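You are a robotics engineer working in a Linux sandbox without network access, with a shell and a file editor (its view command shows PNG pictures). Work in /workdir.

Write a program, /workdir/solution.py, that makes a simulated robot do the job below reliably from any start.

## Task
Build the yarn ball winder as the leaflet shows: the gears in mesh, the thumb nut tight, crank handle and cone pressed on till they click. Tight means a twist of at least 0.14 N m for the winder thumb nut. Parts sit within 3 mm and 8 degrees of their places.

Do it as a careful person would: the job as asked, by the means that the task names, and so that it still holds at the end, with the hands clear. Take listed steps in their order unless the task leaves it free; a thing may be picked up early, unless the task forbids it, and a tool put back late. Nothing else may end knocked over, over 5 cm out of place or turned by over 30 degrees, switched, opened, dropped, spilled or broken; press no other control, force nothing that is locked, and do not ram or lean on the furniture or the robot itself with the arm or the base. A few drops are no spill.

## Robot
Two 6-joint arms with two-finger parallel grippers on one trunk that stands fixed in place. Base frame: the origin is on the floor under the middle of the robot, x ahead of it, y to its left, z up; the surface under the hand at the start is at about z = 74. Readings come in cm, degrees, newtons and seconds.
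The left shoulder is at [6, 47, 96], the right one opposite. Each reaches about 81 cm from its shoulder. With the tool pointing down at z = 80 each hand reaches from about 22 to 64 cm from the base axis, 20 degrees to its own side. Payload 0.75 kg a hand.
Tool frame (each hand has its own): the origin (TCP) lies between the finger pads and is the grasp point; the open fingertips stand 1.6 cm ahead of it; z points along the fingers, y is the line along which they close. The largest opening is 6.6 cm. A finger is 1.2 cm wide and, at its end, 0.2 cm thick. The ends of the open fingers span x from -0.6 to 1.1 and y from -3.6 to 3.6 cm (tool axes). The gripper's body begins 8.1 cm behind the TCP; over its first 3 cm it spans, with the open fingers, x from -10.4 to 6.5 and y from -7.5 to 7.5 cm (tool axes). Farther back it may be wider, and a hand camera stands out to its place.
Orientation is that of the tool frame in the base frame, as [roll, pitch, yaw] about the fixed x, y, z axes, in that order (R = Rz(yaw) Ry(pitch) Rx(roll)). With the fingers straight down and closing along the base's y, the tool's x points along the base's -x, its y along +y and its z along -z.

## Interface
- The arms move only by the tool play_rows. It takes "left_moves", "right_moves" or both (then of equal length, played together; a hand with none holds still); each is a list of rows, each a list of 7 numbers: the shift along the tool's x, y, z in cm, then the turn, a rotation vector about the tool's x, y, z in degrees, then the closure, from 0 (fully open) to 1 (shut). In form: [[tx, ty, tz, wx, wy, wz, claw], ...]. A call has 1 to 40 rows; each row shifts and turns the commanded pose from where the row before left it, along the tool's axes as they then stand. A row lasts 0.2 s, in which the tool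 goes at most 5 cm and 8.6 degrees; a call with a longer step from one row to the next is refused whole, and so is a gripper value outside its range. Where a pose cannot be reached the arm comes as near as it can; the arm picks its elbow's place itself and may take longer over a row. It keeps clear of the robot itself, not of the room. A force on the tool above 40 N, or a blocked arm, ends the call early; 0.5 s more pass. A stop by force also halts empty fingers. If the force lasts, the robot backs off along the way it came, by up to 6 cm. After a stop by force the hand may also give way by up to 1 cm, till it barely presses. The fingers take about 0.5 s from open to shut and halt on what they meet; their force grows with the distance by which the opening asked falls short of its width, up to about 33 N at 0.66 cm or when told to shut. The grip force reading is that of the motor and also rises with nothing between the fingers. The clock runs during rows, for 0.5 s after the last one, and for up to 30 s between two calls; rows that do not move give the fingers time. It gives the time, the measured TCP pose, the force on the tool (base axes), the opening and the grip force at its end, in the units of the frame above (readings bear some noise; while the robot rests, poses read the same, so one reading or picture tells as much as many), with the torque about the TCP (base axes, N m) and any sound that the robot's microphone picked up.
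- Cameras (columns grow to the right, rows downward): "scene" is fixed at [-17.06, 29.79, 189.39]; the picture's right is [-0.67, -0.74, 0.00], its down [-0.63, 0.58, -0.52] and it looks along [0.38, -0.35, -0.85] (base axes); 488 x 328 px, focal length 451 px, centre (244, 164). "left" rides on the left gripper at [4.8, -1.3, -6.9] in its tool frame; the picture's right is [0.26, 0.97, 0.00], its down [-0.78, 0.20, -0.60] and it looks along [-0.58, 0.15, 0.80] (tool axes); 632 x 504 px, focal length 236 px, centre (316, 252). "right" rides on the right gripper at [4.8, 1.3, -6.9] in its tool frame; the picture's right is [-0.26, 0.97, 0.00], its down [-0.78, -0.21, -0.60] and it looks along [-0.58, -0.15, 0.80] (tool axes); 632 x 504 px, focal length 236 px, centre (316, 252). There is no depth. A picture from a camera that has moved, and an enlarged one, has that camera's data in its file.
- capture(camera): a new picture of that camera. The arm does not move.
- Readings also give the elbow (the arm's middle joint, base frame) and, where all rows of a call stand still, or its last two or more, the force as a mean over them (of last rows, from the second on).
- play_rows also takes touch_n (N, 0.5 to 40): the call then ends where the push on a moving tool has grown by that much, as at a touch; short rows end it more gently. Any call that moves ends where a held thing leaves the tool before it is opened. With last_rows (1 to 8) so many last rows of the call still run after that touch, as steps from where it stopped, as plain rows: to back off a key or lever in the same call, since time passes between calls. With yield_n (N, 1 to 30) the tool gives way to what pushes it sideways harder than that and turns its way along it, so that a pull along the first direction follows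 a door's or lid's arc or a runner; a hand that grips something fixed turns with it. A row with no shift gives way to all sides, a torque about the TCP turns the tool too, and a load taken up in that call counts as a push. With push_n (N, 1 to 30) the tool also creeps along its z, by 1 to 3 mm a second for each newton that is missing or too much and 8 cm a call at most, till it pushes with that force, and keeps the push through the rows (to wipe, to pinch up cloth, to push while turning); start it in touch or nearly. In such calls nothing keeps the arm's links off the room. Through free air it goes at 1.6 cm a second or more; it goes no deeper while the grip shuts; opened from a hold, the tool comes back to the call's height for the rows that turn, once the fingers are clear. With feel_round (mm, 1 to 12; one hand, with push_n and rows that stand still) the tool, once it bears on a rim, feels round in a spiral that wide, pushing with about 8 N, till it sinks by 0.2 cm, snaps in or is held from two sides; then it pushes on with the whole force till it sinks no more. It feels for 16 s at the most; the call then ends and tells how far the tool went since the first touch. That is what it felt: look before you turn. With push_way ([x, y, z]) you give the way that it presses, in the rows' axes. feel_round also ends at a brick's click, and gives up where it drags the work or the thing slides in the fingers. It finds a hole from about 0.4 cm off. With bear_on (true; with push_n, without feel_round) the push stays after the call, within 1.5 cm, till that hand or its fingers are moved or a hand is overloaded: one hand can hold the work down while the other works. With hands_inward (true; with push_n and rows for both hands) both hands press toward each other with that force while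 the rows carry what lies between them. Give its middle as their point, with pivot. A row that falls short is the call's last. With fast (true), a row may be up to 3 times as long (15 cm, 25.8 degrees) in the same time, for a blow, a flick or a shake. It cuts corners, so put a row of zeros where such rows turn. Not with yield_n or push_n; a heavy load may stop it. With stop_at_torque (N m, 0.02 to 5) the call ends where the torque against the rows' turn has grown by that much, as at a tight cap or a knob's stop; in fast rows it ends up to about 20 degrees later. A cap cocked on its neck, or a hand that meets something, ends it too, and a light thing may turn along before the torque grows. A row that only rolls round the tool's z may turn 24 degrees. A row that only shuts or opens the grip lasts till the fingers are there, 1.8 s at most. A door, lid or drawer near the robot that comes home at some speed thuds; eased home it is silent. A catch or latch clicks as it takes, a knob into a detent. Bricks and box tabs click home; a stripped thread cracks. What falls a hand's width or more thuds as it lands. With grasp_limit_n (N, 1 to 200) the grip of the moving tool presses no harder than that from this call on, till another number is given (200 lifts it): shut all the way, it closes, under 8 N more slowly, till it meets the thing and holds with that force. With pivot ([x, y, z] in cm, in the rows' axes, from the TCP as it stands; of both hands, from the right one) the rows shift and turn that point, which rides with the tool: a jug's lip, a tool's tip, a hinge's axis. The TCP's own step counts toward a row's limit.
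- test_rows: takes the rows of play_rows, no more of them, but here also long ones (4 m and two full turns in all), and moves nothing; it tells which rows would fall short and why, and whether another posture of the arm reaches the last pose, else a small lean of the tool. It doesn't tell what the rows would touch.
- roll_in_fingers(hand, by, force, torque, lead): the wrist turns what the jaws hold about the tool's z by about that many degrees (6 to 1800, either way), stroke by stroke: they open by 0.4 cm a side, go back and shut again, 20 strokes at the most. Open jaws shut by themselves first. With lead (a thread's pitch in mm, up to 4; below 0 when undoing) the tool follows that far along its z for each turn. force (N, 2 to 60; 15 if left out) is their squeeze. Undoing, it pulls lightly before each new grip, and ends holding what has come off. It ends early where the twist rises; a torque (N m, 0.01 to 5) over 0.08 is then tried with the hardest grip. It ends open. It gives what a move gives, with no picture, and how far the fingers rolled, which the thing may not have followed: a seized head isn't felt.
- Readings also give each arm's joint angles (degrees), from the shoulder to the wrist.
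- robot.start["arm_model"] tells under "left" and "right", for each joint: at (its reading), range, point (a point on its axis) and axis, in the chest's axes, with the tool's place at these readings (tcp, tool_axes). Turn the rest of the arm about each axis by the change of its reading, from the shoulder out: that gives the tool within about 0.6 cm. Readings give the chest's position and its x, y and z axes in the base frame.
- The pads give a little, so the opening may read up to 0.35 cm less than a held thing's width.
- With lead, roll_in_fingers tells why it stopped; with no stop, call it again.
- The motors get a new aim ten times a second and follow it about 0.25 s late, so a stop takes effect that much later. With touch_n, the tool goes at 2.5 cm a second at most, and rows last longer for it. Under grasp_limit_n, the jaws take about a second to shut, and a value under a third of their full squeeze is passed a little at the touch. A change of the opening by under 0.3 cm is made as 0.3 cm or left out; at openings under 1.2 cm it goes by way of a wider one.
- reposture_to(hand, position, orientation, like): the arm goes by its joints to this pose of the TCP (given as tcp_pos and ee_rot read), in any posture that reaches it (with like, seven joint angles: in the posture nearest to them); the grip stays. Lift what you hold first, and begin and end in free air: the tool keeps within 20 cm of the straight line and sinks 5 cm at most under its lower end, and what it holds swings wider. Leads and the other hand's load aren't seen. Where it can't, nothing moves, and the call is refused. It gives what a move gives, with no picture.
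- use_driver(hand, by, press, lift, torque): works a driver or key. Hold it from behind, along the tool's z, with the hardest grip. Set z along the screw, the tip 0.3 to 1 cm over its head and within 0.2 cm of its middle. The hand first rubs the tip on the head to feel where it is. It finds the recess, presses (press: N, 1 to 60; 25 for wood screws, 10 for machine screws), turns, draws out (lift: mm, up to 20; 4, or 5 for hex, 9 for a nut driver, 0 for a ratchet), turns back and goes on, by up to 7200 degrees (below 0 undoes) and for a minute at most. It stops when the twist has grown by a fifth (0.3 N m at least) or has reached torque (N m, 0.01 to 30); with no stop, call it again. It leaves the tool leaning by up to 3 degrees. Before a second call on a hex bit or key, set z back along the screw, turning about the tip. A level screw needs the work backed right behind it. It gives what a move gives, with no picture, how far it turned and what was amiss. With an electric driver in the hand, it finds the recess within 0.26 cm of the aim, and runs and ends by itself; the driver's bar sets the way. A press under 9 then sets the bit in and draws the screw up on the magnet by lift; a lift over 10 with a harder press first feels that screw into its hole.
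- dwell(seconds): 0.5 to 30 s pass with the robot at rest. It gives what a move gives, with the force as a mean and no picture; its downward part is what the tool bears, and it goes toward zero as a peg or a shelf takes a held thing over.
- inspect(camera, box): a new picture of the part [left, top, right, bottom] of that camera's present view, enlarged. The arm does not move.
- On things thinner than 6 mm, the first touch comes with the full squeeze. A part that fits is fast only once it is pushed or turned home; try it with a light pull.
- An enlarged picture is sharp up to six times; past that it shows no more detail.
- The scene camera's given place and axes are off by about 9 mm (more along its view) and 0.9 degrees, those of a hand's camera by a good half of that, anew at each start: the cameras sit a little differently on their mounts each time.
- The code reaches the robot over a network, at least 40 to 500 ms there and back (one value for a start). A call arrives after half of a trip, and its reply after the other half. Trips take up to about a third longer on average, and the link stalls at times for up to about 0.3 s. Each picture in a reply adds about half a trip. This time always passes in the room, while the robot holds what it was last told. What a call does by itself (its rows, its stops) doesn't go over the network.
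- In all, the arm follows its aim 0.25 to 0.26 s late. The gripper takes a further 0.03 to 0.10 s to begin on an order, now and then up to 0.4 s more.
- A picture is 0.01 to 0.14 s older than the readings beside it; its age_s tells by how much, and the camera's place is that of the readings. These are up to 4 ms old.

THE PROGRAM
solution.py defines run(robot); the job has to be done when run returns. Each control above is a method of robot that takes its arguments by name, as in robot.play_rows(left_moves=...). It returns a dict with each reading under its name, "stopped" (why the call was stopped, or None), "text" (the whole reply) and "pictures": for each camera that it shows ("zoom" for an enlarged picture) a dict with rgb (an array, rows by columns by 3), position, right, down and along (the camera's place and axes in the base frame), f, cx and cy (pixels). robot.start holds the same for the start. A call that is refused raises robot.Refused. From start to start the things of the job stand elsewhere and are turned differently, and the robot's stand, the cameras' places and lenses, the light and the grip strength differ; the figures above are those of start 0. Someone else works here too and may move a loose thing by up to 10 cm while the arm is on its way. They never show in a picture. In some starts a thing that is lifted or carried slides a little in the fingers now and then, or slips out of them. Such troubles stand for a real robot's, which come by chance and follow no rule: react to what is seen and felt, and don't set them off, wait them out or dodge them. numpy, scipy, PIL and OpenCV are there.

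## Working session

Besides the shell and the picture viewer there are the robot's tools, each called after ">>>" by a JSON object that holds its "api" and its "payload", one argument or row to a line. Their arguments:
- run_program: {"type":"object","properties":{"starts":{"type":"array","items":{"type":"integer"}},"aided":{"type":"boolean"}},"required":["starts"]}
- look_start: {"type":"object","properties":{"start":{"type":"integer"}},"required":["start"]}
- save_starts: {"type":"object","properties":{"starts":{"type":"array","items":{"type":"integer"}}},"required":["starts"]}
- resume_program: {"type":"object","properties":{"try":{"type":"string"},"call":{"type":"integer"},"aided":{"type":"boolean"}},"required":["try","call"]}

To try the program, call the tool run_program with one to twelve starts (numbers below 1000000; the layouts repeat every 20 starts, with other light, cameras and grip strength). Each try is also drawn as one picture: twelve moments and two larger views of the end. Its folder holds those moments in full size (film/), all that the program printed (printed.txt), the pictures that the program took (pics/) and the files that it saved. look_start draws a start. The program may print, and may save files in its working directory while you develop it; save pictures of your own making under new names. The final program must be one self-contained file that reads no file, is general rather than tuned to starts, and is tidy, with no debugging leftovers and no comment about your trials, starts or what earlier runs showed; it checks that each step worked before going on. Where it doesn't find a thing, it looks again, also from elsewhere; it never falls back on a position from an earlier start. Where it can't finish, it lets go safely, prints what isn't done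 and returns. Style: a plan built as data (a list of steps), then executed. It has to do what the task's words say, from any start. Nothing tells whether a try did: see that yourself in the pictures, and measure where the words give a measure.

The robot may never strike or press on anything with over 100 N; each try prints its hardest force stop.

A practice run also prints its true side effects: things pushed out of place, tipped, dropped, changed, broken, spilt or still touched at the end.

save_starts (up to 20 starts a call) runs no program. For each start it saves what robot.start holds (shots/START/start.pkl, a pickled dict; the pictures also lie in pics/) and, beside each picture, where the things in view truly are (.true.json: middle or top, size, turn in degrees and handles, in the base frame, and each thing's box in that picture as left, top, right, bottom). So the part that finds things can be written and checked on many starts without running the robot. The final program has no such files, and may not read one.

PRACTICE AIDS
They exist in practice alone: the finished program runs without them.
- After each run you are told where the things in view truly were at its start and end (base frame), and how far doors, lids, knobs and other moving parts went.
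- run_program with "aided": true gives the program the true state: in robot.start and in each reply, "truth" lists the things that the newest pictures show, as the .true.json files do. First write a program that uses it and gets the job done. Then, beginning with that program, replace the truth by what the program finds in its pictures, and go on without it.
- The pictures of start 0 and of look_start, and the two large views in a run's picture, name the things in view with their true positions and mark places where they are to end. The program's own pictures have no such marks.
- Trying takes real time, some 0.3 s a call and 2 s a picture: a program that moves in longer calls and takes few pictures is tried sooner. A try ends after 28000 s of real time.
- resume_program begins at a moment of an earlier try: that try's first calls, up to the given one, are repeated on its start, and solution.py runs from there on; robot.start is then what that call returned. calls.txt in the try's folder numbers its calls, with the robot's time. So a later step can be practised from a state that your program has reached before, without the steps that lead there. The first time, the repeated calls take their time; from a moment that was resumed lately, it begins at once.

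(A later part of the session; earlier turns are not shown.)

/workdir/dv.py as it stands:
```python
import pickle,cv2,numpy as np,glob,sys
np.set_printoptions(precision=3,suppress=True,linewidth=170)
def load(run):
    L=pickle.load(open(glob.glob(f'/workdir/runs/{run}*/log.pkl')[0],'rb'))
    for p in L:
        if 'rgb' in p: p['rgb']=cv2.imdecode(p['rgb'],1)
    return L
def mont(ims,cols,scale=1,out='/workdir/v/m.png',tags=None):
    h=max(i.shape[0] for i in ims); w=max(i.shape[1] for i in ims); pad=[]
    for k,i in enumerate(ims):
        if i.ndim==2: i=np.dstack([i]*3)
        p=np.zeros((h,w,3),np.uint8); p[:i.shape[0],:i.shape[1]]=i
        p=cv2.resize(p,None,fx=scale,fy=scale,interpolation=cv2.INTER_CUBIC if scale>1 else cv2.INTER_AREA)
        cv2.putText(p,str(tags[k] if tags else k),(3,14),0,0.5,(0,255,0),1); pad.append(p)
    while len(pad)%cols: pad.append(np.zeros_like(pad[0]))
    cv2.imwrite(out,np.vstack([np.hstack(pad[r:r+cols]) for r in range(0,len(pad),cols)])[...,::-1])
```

>>> {"api": "run_program", "payload": {
  "starts": [2,3,4,5,7,8,9,12]
}}

```text
start 2: the program ran to its end; ended at 908 s after 319 calls; force stops 0; side effects: none; picture: runs/026_start2/film.png
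truly, at the start (base frame, cm): brass spacer middle [46.3, -21.6, 74.5], turned 99.0 degrees; brass spacer middle [27.9, -49.5, 74.5], turned -143.0 degrees; large gear middle [56.0, -39.2, 75.7], turned 60.0 degrees; small gear middle [29.9, 15.0, 76.0], turned 74.0 degrees; yarn guide middle [44.8, 7.9, 80.0], turned -89.0 degrees; winder thumb nut middle [28.1, -30.6, 74.6], turned -113.0 degrees; winding cone middle [39.6, -46.0, 76.6], turned 99.0 degrees; parts holder middle [44.9, 4.9, 75.6], turned -89.0 degrees; safety pin box middle [42.5, 24.0, 74.8], turned -97.0 degrees; leaflet middle [64.8, -4.6, 87.3], turned -76.0 degrees; teal mailer right inner wall middle [32.8, 32.7, 74.1], turned to 0.0 degrees (shut 90.0, open 0.0); teal mailer right wall top middle [32.8, 36.4, 74.1], turned to 0.0 degrees (shut 90.0, open 0.0); teal mailer right outer wall middle [32.8, 40.2, 74.1], turned to 0.0 degrees (shut 90.0, open 0.0); teal mailer right back ear middle [42.5, 41.1, 74.1], turned to 0.0 degrees (shut 90.0, open 0.0); teal mailer right front ear middle [23.1, 41.1, 74.1], turned to -0.0 degrees (shut 90.0, open 0.0)
truly, at the end (base frame, cm): brass spacer middle [38.2, -14.5, 76.5], turned 113.0 degrees; large gear middle [38.2, -23.7, 78.7], turned 15.0 degrees; small gear middle [38.2, -14.5, 79.0], turned -33.0 degrees; yarn guide middle [44.8, 7.9, 80.0], turned -89.0 degrees; winder thumb nut middle [38.2, -23.7, 80.6], turned -101.0 degrees; crank handle middle [19.4, -2.6, 74.9], turned -119.0 degrees; winding cone middle [39.6, -46.0, 76.6], turned 99.0 degrees; teal mailer right inner wall middle [32.8, 32.7, 74.1], turned to 0.0 degrees (shut 90.0, open 0.0); teal mailer right wall top middle [32.8, 36.4, 74.1], turned to 0.0 degrees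 (shut 90.0, open 0.0); teal mailer right front ear middle [23.1, 41.1, 74.1], turned to -0.0 degrees (shut 90.0, open 0.0); teal mailer right outer wall middle [32.8, 40.2, 74.1], turned to 0.0 degrees (shut 90.0, open 0.0); safety pin box middle [42.5, 24.0, 74.8], turned -97.0 degrees; teal mailer right back ear middle [42.5, 41.1, 74.1], turned to 0.0 degrees (shut 90.0, open 0.0); teal mailer front wall middle [23.0, 54.0, 74.1], turned to 0.0 degrees (shut 90.0, open 0.0); teal mailer middle [32.8, 54.0, 74.1], turned -90.0 degrees; teal mailer back wall middle [42.7, 54.0, 74.1], turned to -0.0 degrees (shut 90.0, open 0.0)
truly, parts that move: teal mailer right inner wall turns from 90 (shut) to 0 (open) degrees: 0 at the start, 0 to 0 on the way, 0 at the end; teal mailer right wall top turns from 90 (shut) to 0 (open) degrees: 0 at the start, 0 to 0 on the way, 0 at the end; teal mailer right outer wall turns from 90 (shut) to 0 (open) degrees: 0 at the start, 0 to 0 on the way, 0 at the end; teal mailer right back ear turns from 90 (shut) to 0 (open) degrees: 0 at the start, 0 to 0 on the way, 0 at the end; teal mailer right front ear turns from 90 (shut) to 0 (open) degrees: -0 at the start, -0 to -0 on the way, -0 at the end; teal mailer front wall turns from 90 (shut) to 0 (open) degrees: 0 at the start, 0 to 0 on the way, 0 at the end; teal mailer back wall turns from 90 (shut) to 0 (open) degrees: -0 at the start, -0 to -0 on the way, -0 at the end; teal mailer right lid wing turns from 90 (shut) to 0 (open) degrees: 0 at the start, 0 to 0 on the way, 0 at the end
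crank handle pressed on to the large gear's pin: there is no way to move the crank handle
crank handle pressed on to the large gear's pin: there is no way to move the crank handle
crank handle pressed on to the large gear's pin: there is no way to move the crank handle
crank handle pressed on to the large gear's pin: there is no way to move the crank handle
crank handle pressed on to the large gear's pin: there is no way to move the crank handle
crank handle pressed on to the large gear's pin: there is no way to move the crank handle
crank handle pressed on to the large gear's pin: there is no LEFT 3 calls 319 views 113 cpu 888

start 3: the program ran to its end; ended at 1439 s after 631 calls; force stops 0; side effects: none; picture: runs/026_start3/film.png
truly, at the start (base frame, cm): brass spacer middle [60.2, -27.2, 74.5], turned -73.0 degrees; brass spacer middle [59.8, -17.7, 74.5], turned 68.0 degrees; large gear middle [47.0, -38.7, 75.7], turned 89.0 degrees; small gear middle [58.7, -9.3, 76.0], turned -46.0 degrees; yarn guide middle [42.7, 13.6, 80.0], turned -88.0 degrees; winder thumb nut middle [29.9, -33.0, 74.6], turned -117.0 degrees; crank handle middle [54.2, 1.9, 74.9], turned 175.0 degrees; winding cone middle [35.6, -12.6, 76.6], turned -30.0 degrees; parts holder middle [42.8, 10.6, 75.6], turned -88.0 degrees; leaflet middle [74.9, -16.7, 87.3], turned -90.0 degrees
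truly, at the end (base frame, cm): large gear middle [48.2, -18.7, 78.7], turned 98.0 degrees; small gear middle [48.2, -9.5, 79.0], turned 136.0 degrees; yarn guide middle [48.2, -1.3, 80.2], turned -91.0 degrees; winder thumb nut middle [48.2, -18.7, 80.6], turned -130.0 degrees; crank handle middle [47.6, -14.4, 80.7], turned -154.0 degrees; winding cone middle [48.2, -9.5, 83.8], turned 36.0 degrees; teal mailer right front ear middle [33.1, 46.1, 74.1], turned to -0.0 degrees (shut 90.0, open 0.0); teal mailer right inner wall middle [42.8, 37.7, 74.1], turned to 0.0 degrees (shut 90.0, open 0.0); teal mailer right wall top middle [42.8, 41.4, 74.1], turned to 0.0 degrees (shut 90.0, open 0.0); teal mailer right outer wall middle [42.8, 45.2, 74.1], turned to 0.0 degrees (shut 90.0, open 0.0); safety pin box middle [52.5, 29.0, 74.8], turned -97.0 degrees; teal mailer front wall middle [33.0, 59.0, 74.1], turned to 0.0 degrees (shut 90.0, open 0.0); parts holder middle [42.6, 10.7, 75.6], turned -87.0 degrees; teal mailer right back ear middle [52.5, 46.1, 74.1], turned to 0.0 degrees (shut 90.0, open 0.0); teal mailer middle [42.8, 59.0, 74.1], turned -90.0 degrees
truly, parts that move: teal mailer right front ear turns from 90 (shut) to 0 (open) degrees: -0 at the start, -0 to -0 on the way, -0 at the end; teal mailer right inner wall turns from 90 (shut) to 0 (open) degrees: 0 at the start, 0 to 0 on the way, 0 at the end; teal mailer right wall top turns from 90 (shut) to 0 (open) degrees: 0 at the start, 0 to 0 on the way, 0 at the end; teal mailer right outer wall turns from 90 (shut) to 0 (open) degrees: 0 at the start, 0 to 0 on the way, 0 at the end; teal mailer front wall turns from 90 (shut) to 0 (open) degrees: 0 at the start, 0 to 0 on the way, 0 at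 the end; teal mailer right back ear turns from 90 (shut) to 0 (open) degrees: 0 at the start, 0 to 0 on the way, 0 at the end; teal mailer right lid wing turns from 90 (shut) to 0 (open) degrees: 0 at the start, 0 to 0 on the way, 0 at the end
crank handle pressed on to the large gear's pin: the crank handle does not slide on
crank handle pressed on to the large gear's pin: the crank handle has not clicked
crank handle pressed on to the large gear's pin: the crank handle is not on the winder
cone pressed on to the small gear: the cone lies otherwise than it did
 LEFT 0 calls 631 views 234 cpu 196

start 4: the program ran to its end; ended at 1233 s after 537 calls; force stops 0; side effects: none; picture: runs/026_start4/film.png
truly, at the start (base frame, cm): brass spacer middle [59.8, -3.2, 74.5], turned -4.0 degrees; brass spacer middle [34.2, -18.0, 74.5], turned 124.0 degrees; large gear middle [45.4, -41.0, 75.7], turned -172.0 degrees; small gear middle [31.2, -28.8, 76.0], turned -103.0 degrees; yarn guide middle [44.3, 11.2, 80.0], turned -112.0 degrees; winder thumb nut middle [58.7, -11.7, 74.6], turned -90.0 degrees; crank handle middle [30.9, -9.6, 74.9], turned -135.0 degrees; winding cone middle [58.1, -21.2, 76.6], turned 43.0 degrees; parts holder middle [43.2, 8.4, 75.6], turned -112.0 degrees; safety pin box middle [52.5, 24.0, 74.8], turned -97.0 degrees; teal mailer right inner wall middle [42.8, 32.7, 74.1], turned to 0.0 degrees (shut 90.0, open 0.0)
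truly, at the end (base frame, cm): brass spacer middle [48.2, -23.7, 76.5], turned 13.0 degrees; brass spacer middle [48.2, -14.5, 76.5], turned 107.0 degrees; large gear middle [48.2, -23.7, 78.7], turned -147.0 degrees; small gear middle [48.2, -14.5, 79.0], turned -99.0 degrees; yarn guide middle [37.2, 10.2, 75.0], turned -1.0 degrees; winder thumb nut middle [48.2, -23.7, 80.5], turned -19.0 degrees; crank handle middle [44.5, -26.1, 80.7], turned 144.0 degrees; winding cone middle [48.2, -14.5, 83.8], turned -136.0 degrees; teal mailer right front ear middle [33.1, 41.1, 74.1], turned to -0.0 degrees (shut 90.0, open 0.0); teal mailer right inner wall middle [42.8, 32.7, 74.1], turned to 0.0 degrees (shut 90.0, open 0.0); teal mailer right wall top middle [42.8, 36.4, 74.1], turned to 0.0 degrees (shut 90.0, open 0.0); teal mailer right outer wall middle [42.8, 40.2, 74.1], turned to 0.0 degrees (shut 90.0, open 0.0); teal mailer front wall middle [33.0, 54.0, 74.1], turned to 0.0 degrees (shut 90.0, open 0.0); teal mailer middle [42.8, 54.0, 74.1], turned -90.0 degrees; safety pin box middle [52.5, 24.0, 74.8], turned -97.0 degrees; teal mailer right back ear middle [52.5, 41.1, 74.1], turned to 0.0 degrees (shut 90.0, open 0.0)
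truly, parts that move: teal mailer right inner wall turns from 90 (shut) to 0 (open) degrees: 0 at the start, 0 to 0 on the way, 0 at the end; teal mailer right front ear turns from 90 (shut) to 0 (open) degrees: -0 at the start, -0 to -0 on the way, -0 at the end; teal mailer right wall top turns from 90 (shut) to 0 (open) degrees: 0 at the start, 0 to 0 on the way, 0 at the end; teal mailer right outer wall turns from 90 (shut) to 0 (open) degrees: 0 at the start, 0 to 0 on the way, 0 at the end; teal mailer front wall turns from 90 (shut) to 0 (open) degrees: 0 at the start, 0 to 0 on the way, 0 at the end; teal mailer right back ear turns from 90 (shut) to 0 (open) degrees: 0 at the start, 0 to 0 on the way, 0 at the end; teal mailer right lid wing turns from 90 (shut) to 0 (open) degrees: 0 at the start, 0 to 0 on the way, 0 at the end
spacer on the threaded axle: the spacer is not where it was
yarn guide in its slot: there is no way to move the yarn guide
yarn guide in its slot: there is no way to move the yarn guide
yarn guide in its slot: there is no way to move the yarn guide
yarn guide in its slot: there is no way to move the yarn guide
yarn guide in its slot: there is no way to move the yarn guide
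yarn guide in its slot: there is no way to move the yarn guide
yarn guide in its slot: there is no way to move the yarn guide
yarn guide in its slot: there is no way to move the yarn guide
 LEFT 1 calls 537 views 172 cpu 230

start 5: the program ran to its end; ended at 1186 s after 515 calls; force stops 0; side effects: none; picture: runs/026_start5/film.png
truly, at the start (base frame, cm): brass spacer middle [60.8, 8.7, 74.5], turned -8.0 degrees; brass spacer middle [44.7, -12.2, 74.5], turned 142.0 degrees; large gear middle [55.4, -37.4, 75.7], turned -36.0 degrees; small gear middle [68.0, -9.3, 76.0], turned 18.0 degrees; yarn guide middle [48.7, 13.2, 80.0], turned -80.0 degrees; winder thumb nut middle [40.3, 0.3, 74.6], turned 43.0 degrees; crank handle middle [44.3, -16.5, 74.9], turned 150.0 degrees; winding cone middle [37.9, -29.6, 76.6], turned -128.0 degrees; parts holder middle [49.3, 10.3, 75.6], turned -80.0 degrees; safety pin box middle [57.5, 29.0, 74.8], turned -97.0 degrees; teal mailer right inner wall middle [47.8, 37.7, 74.1], turned to 0.0 degrees (shut 90.0, open 0.0)
truly, at the end (base frame, cm): brass spacer middle [53.2, -18.7, 76.5], turned 27.0 degrees; brass spacer middle [53.2, -9.5, 76.5], turned 112.0 degrees; large gear middle [53.2, -18.7, 78.7], turned -4.0 degrees; small gear middle [53.2, -9.5, 79.0], turned 34.0 degrees; yarn guide middle [53.2, -1.3, 80.2], turned -90.0 degrees; winder thumb nut middle [53.2, -18.7, 80.5], turned 27.0 degrees; crank handle middle [57.6, -19.0, 80.7], turned 17.0 degrees; winding cone middle [53.2, -9.5, 83.8], turned 56.0 degrees; teal mailer right front ear middle [38.1, 46.1, 74.1], turned to -0.0 degrees (shut 90.0, open 0.0); teal mailer right inner wall middle [47.8, 37.7,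 74.1], turned to 0.0 degrees (shut 90.0, open 0.0); teal mailer right wall top middle [47.8, 41.4, 74.1], turned to 0.0 degrees (shut 90.0, open 0.0); teal mailer right outer wall middle [47.8, 45.2, 74.1], turned to 0.0 degrees (shut 90.0, open 0.0); teal mailer front wall middle [38.0, 59.0, 74.1], turned to 0.0 degrees (shut 90.0, open 0.0); safety pin box middle [57.5, 29.0, 74.8], turned -97.0 degrees; parts holder middle [49.0, 10.4, 75.6], turned -78.0 degrees
truly, parts that move: teal mailer right inner wall turns from 90 (shut) to 0 (open) degrees: 0 at the start, 0 to 0 on the way, 0 at the end; teal mailer right front ear turns from 90 (shut) to 0 (open) degrees: -0 at the start, -0 to -0 on the way, -0 at the end; teal mailer right wall top turns from 90 (shut) to 0 (open) degrees: 0 at the start, 0 to 0 on the way, 0 at the end; teal mailer right outer wall turns from 90 (shut) to 0 (open) degrees: 0 at the start, 0 to 0 on the way, 0 at the end; teal mailer front wall turns from 90 (shut) to 0 (open) degrees: 0 at the start, 0 to 0 on the way, 0 at the end; teal mailer right back ear turns from 90 (shut) to 0 (open) degrees: 0 at the start, 0 to 0 on the way, 0 at the end; teal mailer right lid wing turns from 90 (shut) to 0 (open) degrees: 0 at the start, 0 to 0 on the way, 0 at the end
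crank handle pressed on to the large gear's pin: the crank handle is not where it was
 LEFT 0 calls 515 views 177 cpu 159

start 7: the program ran to its end; ended at 1482 s after 902 calls; force stops 0; side effects: none; picture: runs/026_start7/film.png
truly, at the start (base frame, cm): brass spacer middle [31.4, -1.6, 74.5], turned 156.0 degrees; brass spacer middle [42.2, 3.4, 74.5], turned -109.0 degrees; large gear middle [62.7, -33.3, 75.7], turned -92.0 degrees; small gear middle [41.7, 11.6, 76.0], turned 119.0 degrees; yarn guide middle [58.7, 15.3, 80.0], turned -79.0 degrees; winder thumb nut middle [47.9, -37.3, 74.6], turned 25.0 degrees; crank handle middle [58.5, -0.9, 74.9], turned -168.0 degrees; winding cone middle [45.2, -30.0, 76.6], turned -130.0 degrees; parts holder middle [59.3, 12.3, 75.6], turned -79.0 degrees
truly, at the end (base frame, cm): brass spacer middle [48.2, -9.5, 76.5], turned 141.0 degrees; brass spacer middle [48.2, -18.7, 76.5], turned -79.0 degrees; large gear middle [48.2, -18.7, 78.7], turned -75.0 degrees; small gear middle [48.2, -9.5, 79.0], turned 68.0 degrees; yarn guide middle [58.7, 15.3, 80.0], turned -79.0 degrees; winder thumb nut middle [48.0, -41.6, 74.6], turned 28.0 degrees; crank handle middle [58.5, -0.9, 74.9], turned -168.0 degrees; winding cone middle [45.2, -30.0, 76.6], turned -130.0 degrees; teal mailer right front ear middle [33.1, 46.1, 74.1], turned to -0.0 degrees (shut 90.0, open 0.0); teal mailer right inner wall middle [42.8, 37.7, 74.1], turned to 0.0 degrees (shut 90.0, open 0.0); teal mailer right wall top middle [42.8, 41.4, 74.1], turned to 0.0 degrees (shut 90.0, open 0.0); teal mailer right outer wall middle [42.8, 45.2, 74.1], turned to 0.0 degrees (shut 90.0, open 0.0); safety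 pin box middle [52.5, 29.0, 74.8], turned -97.0 degrees; teal mailer front wall middle [33.0, 59.0, 74.1], turned to 0.0 degrees (shut 90.0, open 0.0); teal mailer right back ear middle [52.5, 46.1, 74.1], turned to 0.0 degrees (shut 90.0, open 0.0); teal mailer middle [42.8, 59.0, 74.1], turned -90.0 degrees
truly, parts that move: teal mailer right front ear turns from 90 (shut) to 0 (open) degrees: -0 at the start, -0 to -0 on the way, -0 at the end; teal mailer right inner wall turns from 90 (shut) to 0 (open) degrees: 0 at the start, 0 to 0 on the way, 0 at the end; teal mailer right wall top turns from 90 (shut) to 0 (open) degrees: 0 at the start, 0 to 0 on the way, 0 at the end; teal mailer right outer wall turns from 90 (shut) to 0 (open) degrees: 0 at the start, 0 to 0 on the way, 0 at the end; teal mailer front wall turns from 90 (shut) to 0 (open) degrees: 0 at the start, 0 to 0 on the way, 0 at the end; teal mailer right back ear turns from 90 (shut) to 0 (open) degrees: 0 at the start, 0 to 0 on the way, 0 at the end
thumb nut screwed on tight: the thumb nut does not get to its place
thumb nut screwed on tight: the thumb nut does not get to its place
thumb nut screwed on tight: the right arm stopped in row 7 (right hand): the held thing left the tool; the commanded pose is now the measured one
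thumb nut screwed on tight: the right arm stopped in row 7 (right hand): the held thing left the tool; the commanded pose is now the measured one
thumb nut screwed on tight: the thumb nut does not get to its place
thumb nut screwed on tight: the thumb nut does not get to its place
thumb nut screwed on tight: the thum LEFT 4 calls 902 views 263 cpu 165

start 8: the program ran to its end; ended at 1057 s after 521 calls; force stops 0; side effects: none; picture: runs/026_start8/film.png
truly, at the start (base frame, cm): brass spacer middle [28.2, -26.9, 74.5], turned 57.0 degrees; brass spacer middle [27.6, 6.3, 74.5], turned -172.0 degrees; large gear middle [54.9, -32.5, 75.7], turned -5.0 degrees; small gear middle [39.3, 2.5, 76.0], turned 67.0 degrees; yarn guide middle [54.0, 1.8, 80.0], turned -77.0 degrees; winder thumb nut middle [34.2, -23.7, 74.6], turned 176.0 degrees; crank handle middle [54.2, 18.0, 74.9], turned -5.0 degrees; winding cone middle [30.5, -48.0, 76.6], turned -105.0 degrees; parts holder middle [54.7, -1.1, 75.6], turned -77.0 degrees; safety pin box middle [47.5, 24.0, 74.8], turned -97.0 degrees; teal mailer right inner wall middle [37.8, 32.7, 74.1], turned to 0.0 degrees (shut 90.0, open 0.0); teal mailer right wall top middle [37.8, 36.4, 74.1], turned to 0.0 degrees (shut 90.0, open 0.0); teal mailer right outer wall middle [37.8, 40.2, 74.1], turned to 0.0 degrees (shut 90.0, open 0.0); teal mailer right front ear middle [28.1, 41.1, 74.1], turned to -0.0 degrees (shut 90.0, open 0.0)
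truly, at the end (base frame, cm): brass spacer middle [43.2, -23.7, 76.5], turned -170.0 degrees; large gear middle [43.2, -23.7, 78.7], turned 20.0 degrees; small gear middle [43.2, -14.5, 79.0], turned 58.0 degrees; yarn guide middle [43.2, -6.3, 80.2], turned -90.0 degrees; winder thumb nut middle [43.2, -23.7, 80.5], turned 149.0 degrees; crank handle middle [47.3, -22.2, 80.7], turned -90.0 degrees; winding cone middle [43.2, -14.5, 83.8], turned -157.0 degrees; teal mailer right front ear middle [28.1, 41.1, 74.1], turned to -0.0 degrees (shut 90.0, open 0.0); teal mailer right inner wall middle [37.8, 32.7, 74.1], turned to 0.0 degrees (shut 90.0, open 0.0); teal mailer right wall top middle [37.8, 36.4, 74.1], turned to 0.0 degrees (shut 90.0, open 0.0); teal mailer right outer wall middle [37.8, 40.2, 74.1], turned to 0.0 degrees (shut 90.0, open 0.0); teal mailer front wall middle [28.0, 54.0, 74.1], turned to 0.0 degrees (shut 90.0, open 0.0); safety pin box middle [47.5, 24.0, 74.8], turned -97.0 degrees; teal mailer right back ear middle [47.5, 41.1, 74.1], turned to 0.0 degrees (shut 90.0, open 0.0); teal mailer middle [37.8, 54.0, 74.1], turned -90.0 degrees; teal mailer back wall middle [47.6, 54.0, 74.1], turned to -0.0 degrees (shut 90.0, open 0.0)
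truly, parts that move: teal mailer right inner wall turns from 90 (shut) to 0 (open) degrees: 0 at the start, 0 to 0 on the way, 0 at the end; teal mailer right wall top turns from 90 (shut) to 0 (open) degrees: 0 at the start, 0 to 0 on the way, 0 at the end; teal mailer right outer wall turns from 90 (shut) to 0 (open) degrees: 0 at the start, 0 to 0 on the way, 0 at the end; teal mailer right front ear turns from 90 (shut) to 0 (open) degrees: -0 at the start, -0 to -0 on the way, -0 at the end; teal mailer front wall turns from 90 (shut) to 0 (open) degrees: 0 at the start, 0 to 0 on the way, 0 at the end; teal mailer right back ear turns from 90 (shut) to 0 (open) degrees: 0 at the start, 0 to 0 on the way, 0 at the end; teal mailer right lid wing turns from 90 (shut) to 0 (open) degrees: 0 at the start, 0 to 0 on the way, 0 at the end; teal mailer back wall turns from 90 (shut) to 0 (open) degrees: -0 at the start, -0 to -0 on the way, -0 at the end
 LEFT 0 calls 521 views 185 cpu 150

start 9: the program ran to its end; ended at 811 s after 358 calls; force stops 0; side effects: none; picture: runs/026_start9/film.png
truly, at the start (base frame, cm): brass spacer middle [61.6, 15.4, 74.5], turned 43.0 degrees; brass spacer middle [41.6, -5.0, 74.5], turned -46.0 degrees; large gear middle [55.9, -32.6, 75.7], turned 103.0 degrees; small gear middle [31.9, 0.0, 76.0], turned 30.0 degrees; yarn guide middle [57.7, 6.0, 80.0], turned -69.0 degrees; winder thumb nut middle [57.1, -20.0, 74.6], turned -29.0 degrees; crank handle middle [42.4, -3.5, 75.5], turned -169.0 degrees; winding cone middle [36.7, -41.5, 76.6], turned -169.0 degrees; safety pin box middle [52.5, 29.0, 74.8], turned -97.0 degrees; teal mailer right inner wall middle [42.8, 37.7, 74.1], turned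 to 0.0 degrees (shut 90.0, open 0.0); parts holder middle [58.8, 3.2, 75.6], turned -69.0 degrees; teal mailer right wall top middle [42.8, 41.4, 74.1], turned to 0.0 degrees (shut 90.0, open 0.0); teal mailer right front ear middle [33.1, 46.1, 74.1], turned to -0.0 degrees (shut 90.0, open 0.0); teal mailer right outer wall middle [42.8, 45.2, 74.1], turned to 0.0 degrees (shut 90.0, open 0.0)
truly, at the end (base frame, cm): brass spacer middle [48.2, -9.5, 76.5], turned -105.0 degrees; brass spacer middle [48.2, -18.7, 76.5], turned -90.0 degrees; large gear middle [48.2, -18.7, 78.7], turned 166.0 degrees; small gear middle [48.2, -9.5, 79.0], turned 7.0 degrees; yarn guide middle [57.7, 6.0, 80.0], turned -69.0 degrees; winder thumb nut middle [48.2, -18.7, 80.6], turned -44.0 degrees; crank handle middle [42.8, -3.2, 75.8], turned 169.0 degrees; winding cone middle [36.7, -41.5, 76.6], turned -169.0 degrees; teal mailer right front ear middle [33.1, 46.1, 74.1], turned to -0.0 degrees (shut 90.0, open 0.0); teal mailer right inner wall middle [42.8, 37.7, 74.1], turned to 0.0 degrees (shut 90.0, open 0.0); teal mailer right wall top middle [42.8, 41.4, 74.1], turned to 0.0 degrees (shut 90.0, open 0.0); teal mailer right outer wall middle [42.8, 45.2, 74.1], turned to 0.0 degrees (shut 90.0, open 0.0); safety pin box middle [52.5, 29.0, 74.8], turned -97.0 degrees; teal mailer front wall middle [33.0, 59.0, 74.1], turned to 0.0 degrees (shut 90.0, open 0.0); teal mailer right back ear middle [52.5, 46.1, 74.1], turned to 0.0 degrees (shut 90.0, open 0.0); teal mailer middle [42.8, 59.0, 74.1], turned -90.0 degrees
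truly, parts that move: teal mailer right inner wall turns from 90 (shut) to 0 (open) degrees: 0 at the start, 0 to 0 on the way, 0 at the end; teal mailer right wall top turns from 90 (shut) to 0 (open) degrees: 0 at the start, 0 to 0 on the way, 0 at the end; teal mailer right front ear turns from 90 (shut) to 0 (open) degrees: -0 at the start, -0 to -0 on the way, -0 at the end; teal mailer right outer wall turns from 90 (shut) to 0 (open) degrees: 0 at the start, 0 to 0 on the way, 0 at the end; teal mailer front wall turns from 90 (shut) to 0 (open) degrees: 0 at the start, 0 to 0 on the way, 0 at the end; teal mailer right back ear turns from 90 (shut) to 0 (open) degrees: 0 at the start, 0 to 0 on the way, 0 at the end; teal mailer right lid wing turns from 90 (shut) to 0 (open) degrees: 0 at the start, 0 to 0 on the way, 0 at the end
crank handle pressed on to the large gear's pin: there is no way to move the crank handle
crank handle pressed on to the large gear's pin: there is no way to move the crank handle
crank handle pressed on to the large gear's pin: there is no way to move the crank handle
crank handle pressed on to the large gear's pin: there is no way to move the crank handle
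crank handle pressed on to the large gear's pin: there is no way to move the crank handle
crank handle pressed on to the large gear's pin: there is no way to move the crank handle
crank handle pressed on to the large gear's pin: there is no LEFT 3 calls 358 views 115 cpu 273

start 12: the program ran to its end; ended at 3766 s after 2208 calls; force stops 0; side effects: none; picture: runs/026_start12/film.png
truly, at the start (base frame, cm): brass spacer middle [38.3, -22.8, 74.5], turned 43.0 degrees; brass spacer middle [37.2, -1.3, 74.5], turned -31.0 degrees; large gear middle [59.8, -34.2, 75.7], turned 179.0 degrees; small gear middle [62.3, -10.7, 76.0], turned 61.0 degrees; yarn guide middle [52.5, 7.6, 80.0], turned -123.0 degrees; winder thumb nut middle [36.7, -29.1, 74.6], turned 38.0 degrees; crank handle middle [58.9, -22.2, 74.9], turned 27.0 degrees; winding cone middle [35.1, -42.3, 76.6], turned -106.0 degrees; parts holder middle [50.8, 5.1, 75.6], turned -123.0 degrees; safety pin box middle [52.5, 19.0, 74.8], turned -97.0 degrees; teal mailer right inner wall middle [42.8, 27.7, 74.1], turned to 0.0 degrees (shut 90.0, open 0.0)
truly, at the end (base frame, cm): brass spacer middle [48.2, -19.5, 76.5], turned -17.0 degrees; brass spacer middle [48.2, -28.7, 76.5], turned 110.0 degrees; large gear middle [48.2, -28.7, 78.7], turned 85.0 degrees; small gear middle [48.2, -19.5, 79.0], turned 113.0 degrees; yarn guide middle [52.5, 7.6, 80.0], turned -123.0 degrees; winder thumb nut middle [48.2, -28.7, 80.4], turned 97.0 degrees; crank handle middle [58.9, -22.2, 74.9], turned 27.0 degrees; winding cone middle [35.1, -42.3, 76.6], turned -106.0 degrees; teal mailer right front ear middle [33.1, 36.1, 74.1], turned to -0.0 degrees (shut 90.0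, open 0.0); teal mailer right wall top middle [42.8, 31.4, 74.1], turned to 0.0 degrees (shut 90.0, open 0.0); teal mailer right outer wall middle [42.8, 35.2, 74.1], turned to 0.0 degrees (shut 90.0, open 0.0); teal mailer right inner wall middle [42.8, 27.7, 74.1], turned to 0.0 degrees (shut 90.0, open 0.0); teal mailer front wall middle [33.0, 49.0, 74.1], turned to 0.0 degrees (shut 90.0, open 0.0); teal mailer middle [42.8, 49.0, 74.1], turned -90.0 degrees; teal mailer right back ear middle [52.5, 36.1, 74.1], turned to 0.0 degrees (shut 90.0, open 0.0); safety pin box middle [52.5, 19.0, 74.8], turned -97.0 degrees
truly, parts that move: teal mailer right inner wall turns from 90 (shut) to 0 (open) degrees: 0 at the start, 0 to 0 on the way, 0 at the end; teal mailer right front ear turns from 90 (shut) to 0 (open) degrees: -0 at the start, -0 to -0 on the way, -0 at the end; teal mailer right wall top turns from 90 (shut) to 0 (open) degrees: 0 at the start, 0 to 0 on the way, 0 at the end; teal mailer right outer wall turns from 90 (shut) to 0 (open) degrees: 0 at the start, 0 to 0 on the way, 0 at the end; teal mailer front wall turns from 90 (shut) to 0 (open) degrees: 0 at the start, 0 to 0 on the way, 0 at the end; teal mailer right back ear turns from 90 (shut) to 0 (open) degrees: 0 at the start, 0 to 0 on the way, 0 at the end; teal mailer right lid wing turns from 90 (shut) to 0 (open) degrees: 0 at the start, 0 to 0 on the way, 0 at the end
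thumb nut screwed on tight: the right arm stopped in row 8 (right hand): the held thing left the tool; the commanded pose is now the measured one
thumb nut screwed on tight: the thumb nut does not come tight
thumb nut screwed on tight: the thumb nut does not come tight
thumb nut screwed on tight: the thumb nut does not come tight
thumb nut screwed on tight: the thumb nut does not come tight
thumb nut screwed on tight: the thumb nut does not come tight
thumb nut screwed on tight: the thumb nut does not come tight
thumb nut screwed on tight: the thumb nut does not come tight
 LEFT 4 calls 2208 views 272 cpu 181
```

```bash
cd /workdir && cat > nt.sh <<'E'
#!/bin/bash
# nt.sh run from to  -> notes of a stretch
grep -v " gear \(large\|small\)\| base base" /workdir/runs/$1*/notes.txt | sed -n "/STEP $2/,/STEP ${3:-zzz}/p" | sed 's/  */ /g;s/\[ /[/g;s/ \]/]/g' | cut -c1-${4:-130}
E
chmod +x nt.sh; ./nt.sh 026_start12 thumb | grep -v "loose\|held\|arrive\|miss" | head -75; echo; ./nt.sh 026_start7 thumb | grep "move\|SETB\|down" | head -24
```

```text
c151 v63 STEP thumb nut screwed on tight
c151 v63 move thumb nut right take seat 0 0 0.14 4.10 [37.04 -29.64 74.61] [48.45 -29.44 79.86] 0
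c161 v65 grip 2.64 2.80
c176 v68 found thumb nut 0.75 [39.23 -33.33 74.61] 0.00
c176 v68 move thumb nut right take seat 0 0 0.14 4.10 [39.23 -33.33 74.61] [48.45 -29.44 79.86] 0
c186 v70 grip 2.68 2.80
c194 v73 lined [0.05 0.08 1.58]
c197 v75 lower 0.58 [-0.04 -0.03 0.79] [-0.12 0.03 -0.02] [0.9 0.3 3.4]
c202 v77 over thumb nut s0.58 n97 d[-0.01 0.04 -1.09] [-0.5 -0.1 -0.] -0.26
c209 v77 torque 0.07 0.05 -147.88
c210 v77 torque 0.02 0.08 -145.01
c211 v77 torque 0.06 0.06 -142.82
c212 v77 torque 0.12 0.09 -140.69
c213 v77 torque 0.04 0.12 -137.66
c214 v77 torque 0.09 0.05 -135.49
c215 v77 torque 0.01 -0.05 -132.44
c216 v77 torque 0.05 -0.01 -130.25
c217 v77 torque 0.01 -0.02 -127.49
c218 v77 torque 0.06 -0.02 -125.32
c219 v77 torque 0.02 0.02 -122.51
c220 v77 torque 0.06 0.10 -120.28
c221 v77 torque -0.01 0.00 -117.36
c222 v77 torque 0.03 0.01 -115.07
c223 v77 stroke -0.26 False False 150.22 2.68
c227 v79 over thumb nut s0.54 n91 d[0.05 0.03 -1.14] [-0. 0.1 0.] -0.31
c231 v79 torque 0.02 0.06 -147.99
c232 v79 torque 0.03 0.09 -145.57
c233 v79 torque 0.07 0.13 -143.33
c234 v79 torque -0.00 0.01 -140.37
c235 v79 torque 0.06 0.08 -138.26
c236 v79 torque 0.03 0.15 -135.58
c237 v79 torque 0.01 0.12 -132.97
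c238 v79 torque 0.06 -0.04 -130.78
c239 v79 torque 0.01 0.07 -127.95
c240 v79 torque -0.03 -0.01 -125.21
c241 v79 torque 0.07 0.07 -123.36
c242 v79 torque 0.00 0.10 -120.40
c243 v79 torque 0.05 0.12 -118.22
c244 v79 torque 0.02 0.14 -115.52
c245 v79 stroke -0.31 False False 150.04 2.68
c249 v81 over thumb nut s0.49 n91 d[0.03 -0.03 -1.12] [-0. -0.1 -4.] -0.29
c253 v81 torque -0.03 -0.05 -147.21
c254 v81 torque -0.01 -0.03 -144.80
c255 v81 torque 0.07 0.04 -142.87
c256 v81 torque 0.03 0.06 -140.05
c257 v81 torque 0.02 -0.06 -137.48
c258 v81 torque 0.03 -0.06 -135.06
c259 v81 torque 0.01 -0.06 -132.42
c260 v81 torque 0.01 -0.04 -129.94
c261 v81 torque 0.03 -0.03 -127.56
c262 v81 torque 0.05 -0.05 -125.23
c263 v81 torque -0.03 -0.07 -122.20
c264 v81 torque -0.04 -0.05 -119.65
c265 v81 torque -0.03 -0.02 -117.20
c266 v81 torque -0.03 -0.06 -114.66
c267 v81 stroke -0.29 False False 149.30 2.68
c271 v83 over thumb nut s0.53 n90 d[0.06 0. -1.13] [-0.6 0.3 4.] -0.30
c274 v83 torque 0.01 0.05 -147.75
c275 v83 torque 0.03 0.14 -145.40
c276 v83 torque 0.12 0.14 -143.49
c277 v83 torque 0.09 0.13 -140.83
c278 v83 torque 0.04 0.09 -137.96
c279 v83 torque 0.05 0.13 -135.52
c280 v83 torque 0.06 0.06 -133.15
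c281 v83 torque 0.07 0.07 -130.70
c282 v83 torque -0.02 0.06 -127.62
c283 v83 torque 0.01 -0.07 -125.28
c284 v83 torque 0.02 0.02 -122.83
c285 v83 torque 0.05 0.10 -120.58
c286 v83 torque -0.01 -0.04 -117.67
c287 v83 torque -0.03 -0.02 -115.02
c288 v83 stroke -0.30 False False 149.26 2.66
c292 v85 over thumb nut s0.52 n91 d[0.04 -0.01 -1.12] [-0.2 0. -0.] -0.29
c295 v85 torque 0.03 0.01 -147.87
c296 v85 torque 0.10 0.07 -145.84

c226 v87 move thumb nut right take seat 0 0 0.15 4.10 [47.49 -37.69 74.61] [48. -19.01 79.86] 0
c236 v90 move thumb nut right held table 0 2 0.30 4.00 [47.54 -37.38 76.19] [48.5 -42. 74.] 0
c240 v91 down [0.11 0.06 0.04] [-0.17 -0.11 0.24]
c244 v92 move thumb nut right take seat 0 0 0.15 4.10 [48.81 -41.95 74.64] [48. -19.01 79.86] 0
c254 v95 move thumb nut right held table 0 6 0.37 3.90 [48.91 -42.09 76.45] [48.5 -42. 74.] 0
c258 v96 down [-0.05 -0.07 0.08] [0.2 0.08 0.01]
c262 v97 move thumb nut right take seat 0 0 0.15 4.10 [48.5 -42. 74.64] [48. -19.01 79.86] 0
c273 v100 move thumb nut right held table 0 5 0.53 3.90 [48.64 -41.87 76.44] [48.5 -42. 74.] 0
c277 v101 down [0.29 0.04 0.02] [0.07 -0.34 0.07]
c281 v102 move thumb nut right take seat 0 0 0.15 4.10 [48.94 -41.96 74.64] [48. -19.01 79.86] 0
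c291 v105 move thumb nut right held table 0 5 0.41 3.90 [48.81 -42.03 76.22] [48.5 -42. 74.] 0
c295 v106 down [0. -0.08 0.03] [-0.24 0.22 -0.21]
c299 v107 move thumb nut right take seat 0 0 0.15 4.10 [48.61 -42.03 74.62] [48. -19.01 79.86] 0
c309 v110 move thumb nut right held table 1 5 0.35 3.90 [48.79 -42.09 76.38] [48.5 -42. 74.] 0
c313 v111 down [0.09 0.04 0.06] [0.14 -0.19 0.]
c317 v112 move thumb nut right take seat 0 0 0.15 4.10 [48.65 -41.93 74.63] [48. -19.01 79.86] 0
c328 v115 move thumb nut right held table 1 5 0.43 3.90 [48.51 -41.89 76.35] [48.5 -42. 74.] 0
c332 v116 down [0.45 0.14 0.11] [-0.09 -0.77 0.1]
c336 v117 SETBACK the thumb nut does not get to its place
c338 v117 move thumb nut right take seat 0 0 0.15 4.10 [49. -41.67 74.63] [48. -19.01 79.86] 0
c348 v120 move thumb nut right held table 1 4 0.28 3.90 [49.37 -41.65 76.77] [48.5 -42. 74.] 0
c352 v121 down [0.07 -0.04 0.06] [0.24 -0.11 -0.34]
c356 v122 move thumb nut right take seat 0 0 0.15 4.10 [48.67 -41.97 74.63] [48. -19.01 79.86] 0
c366 v125 move thumb nut right held table 0 5 0.43 3.90 [48.58 -41.98 76.32] [48.5 -42. 74.] 0
```

```bash
cd /workdir && ./nt.sh 026_start12 thumb | head -24; python dv3.py 026_start12 "[65,70,71,75,77,79]" 3 .66 0 True
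```

```text
c151 v63 STEP thumb nut screwed on tight
c151 v63 move thumb nut right take seat 0 0 0.14 4.10 [37.04 -29.64 74.61] [48.45 -29.44 79.86] 0
c155 v64 loose thumb nut s0.55 n97 d[-0.07 0.02 0.05] [0.3 -0.2 -0.1]
c157 v65 loose thumb nut s0.54 n96 d[-0.01 0.03 0.04] [-0.1 -0.1 3.4]
c160 v65 arrive [0.11 0.02 0.07]
c161 v65 grip 2.64 2.80
c163 v66 held thumb nut s0.56 n74 d[-0. -0.07 0.03] [-0.1 0.3 0.]
c163 v66 move thumb nut right held seat 1 1 0.09 3.90 [36.99 -29.69 76.44] [48.45 -29.44 79.86] 0
c165 v66 SETBACK the right arm stopped in row 8 (right hand): the held thing left the tool; the commanded pose is now the measured
c176 v68 found thumb nut 0.75 [39.23 -33.33 74.61] 0.00
c176 v68 move thumb nut right take seat 0 0 0.14 4.10 [39.23 -33.33 74.61] [48.45 -29.44 79.86] 0
c180 v69 loose thumb nut s0.55 n97 d[0. 0.04 -0.24] [-0.1 -0.1 3.7]
c182 v70 loose thumb nut s0.53 n96 d[0.02 -0.01 0.01] [0.4 -0. 0.3]
c185 v70 arrive [-0.1 0.09 -0.]
c186 v70 grip 2.68 2.80
c188 v71 held thumb nut s0.43 n76 d[-0.01 -0.05 0.03] [-0. 0.1 0.]
c188 v71 move thumb nut right held seat 0 0 0.07 4.00 [39.42 -33.66 75.81] [48.45 -29.44 79.86] 0
c190 v72 held thumb nut s0.50 n76 d[0. 0. 0.] [0.1 -0. 0.]
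c191 v73 miss [-0.16 0.15 0.13] [0.24 0.05 -0.19]
c194 v73 lined [0.05 0.08 1.58]
c196 v74 held thumb nut s0.54 n76 d[-0. -0. 0.01] [-0.1 0. -0.]
c197 v75 lower 0.58 [-0.04 -0.03 0.79] [-0.12 0.03 -0.02] [0.9 0.3 3.4]
c202 v77 over thumb nut s0.58 n97 d[-0.01 0.04 -1.09] [-0.5 -0.1 -0.] -0.26
c209 v77 torque 0.07 0.05 -147.88
```

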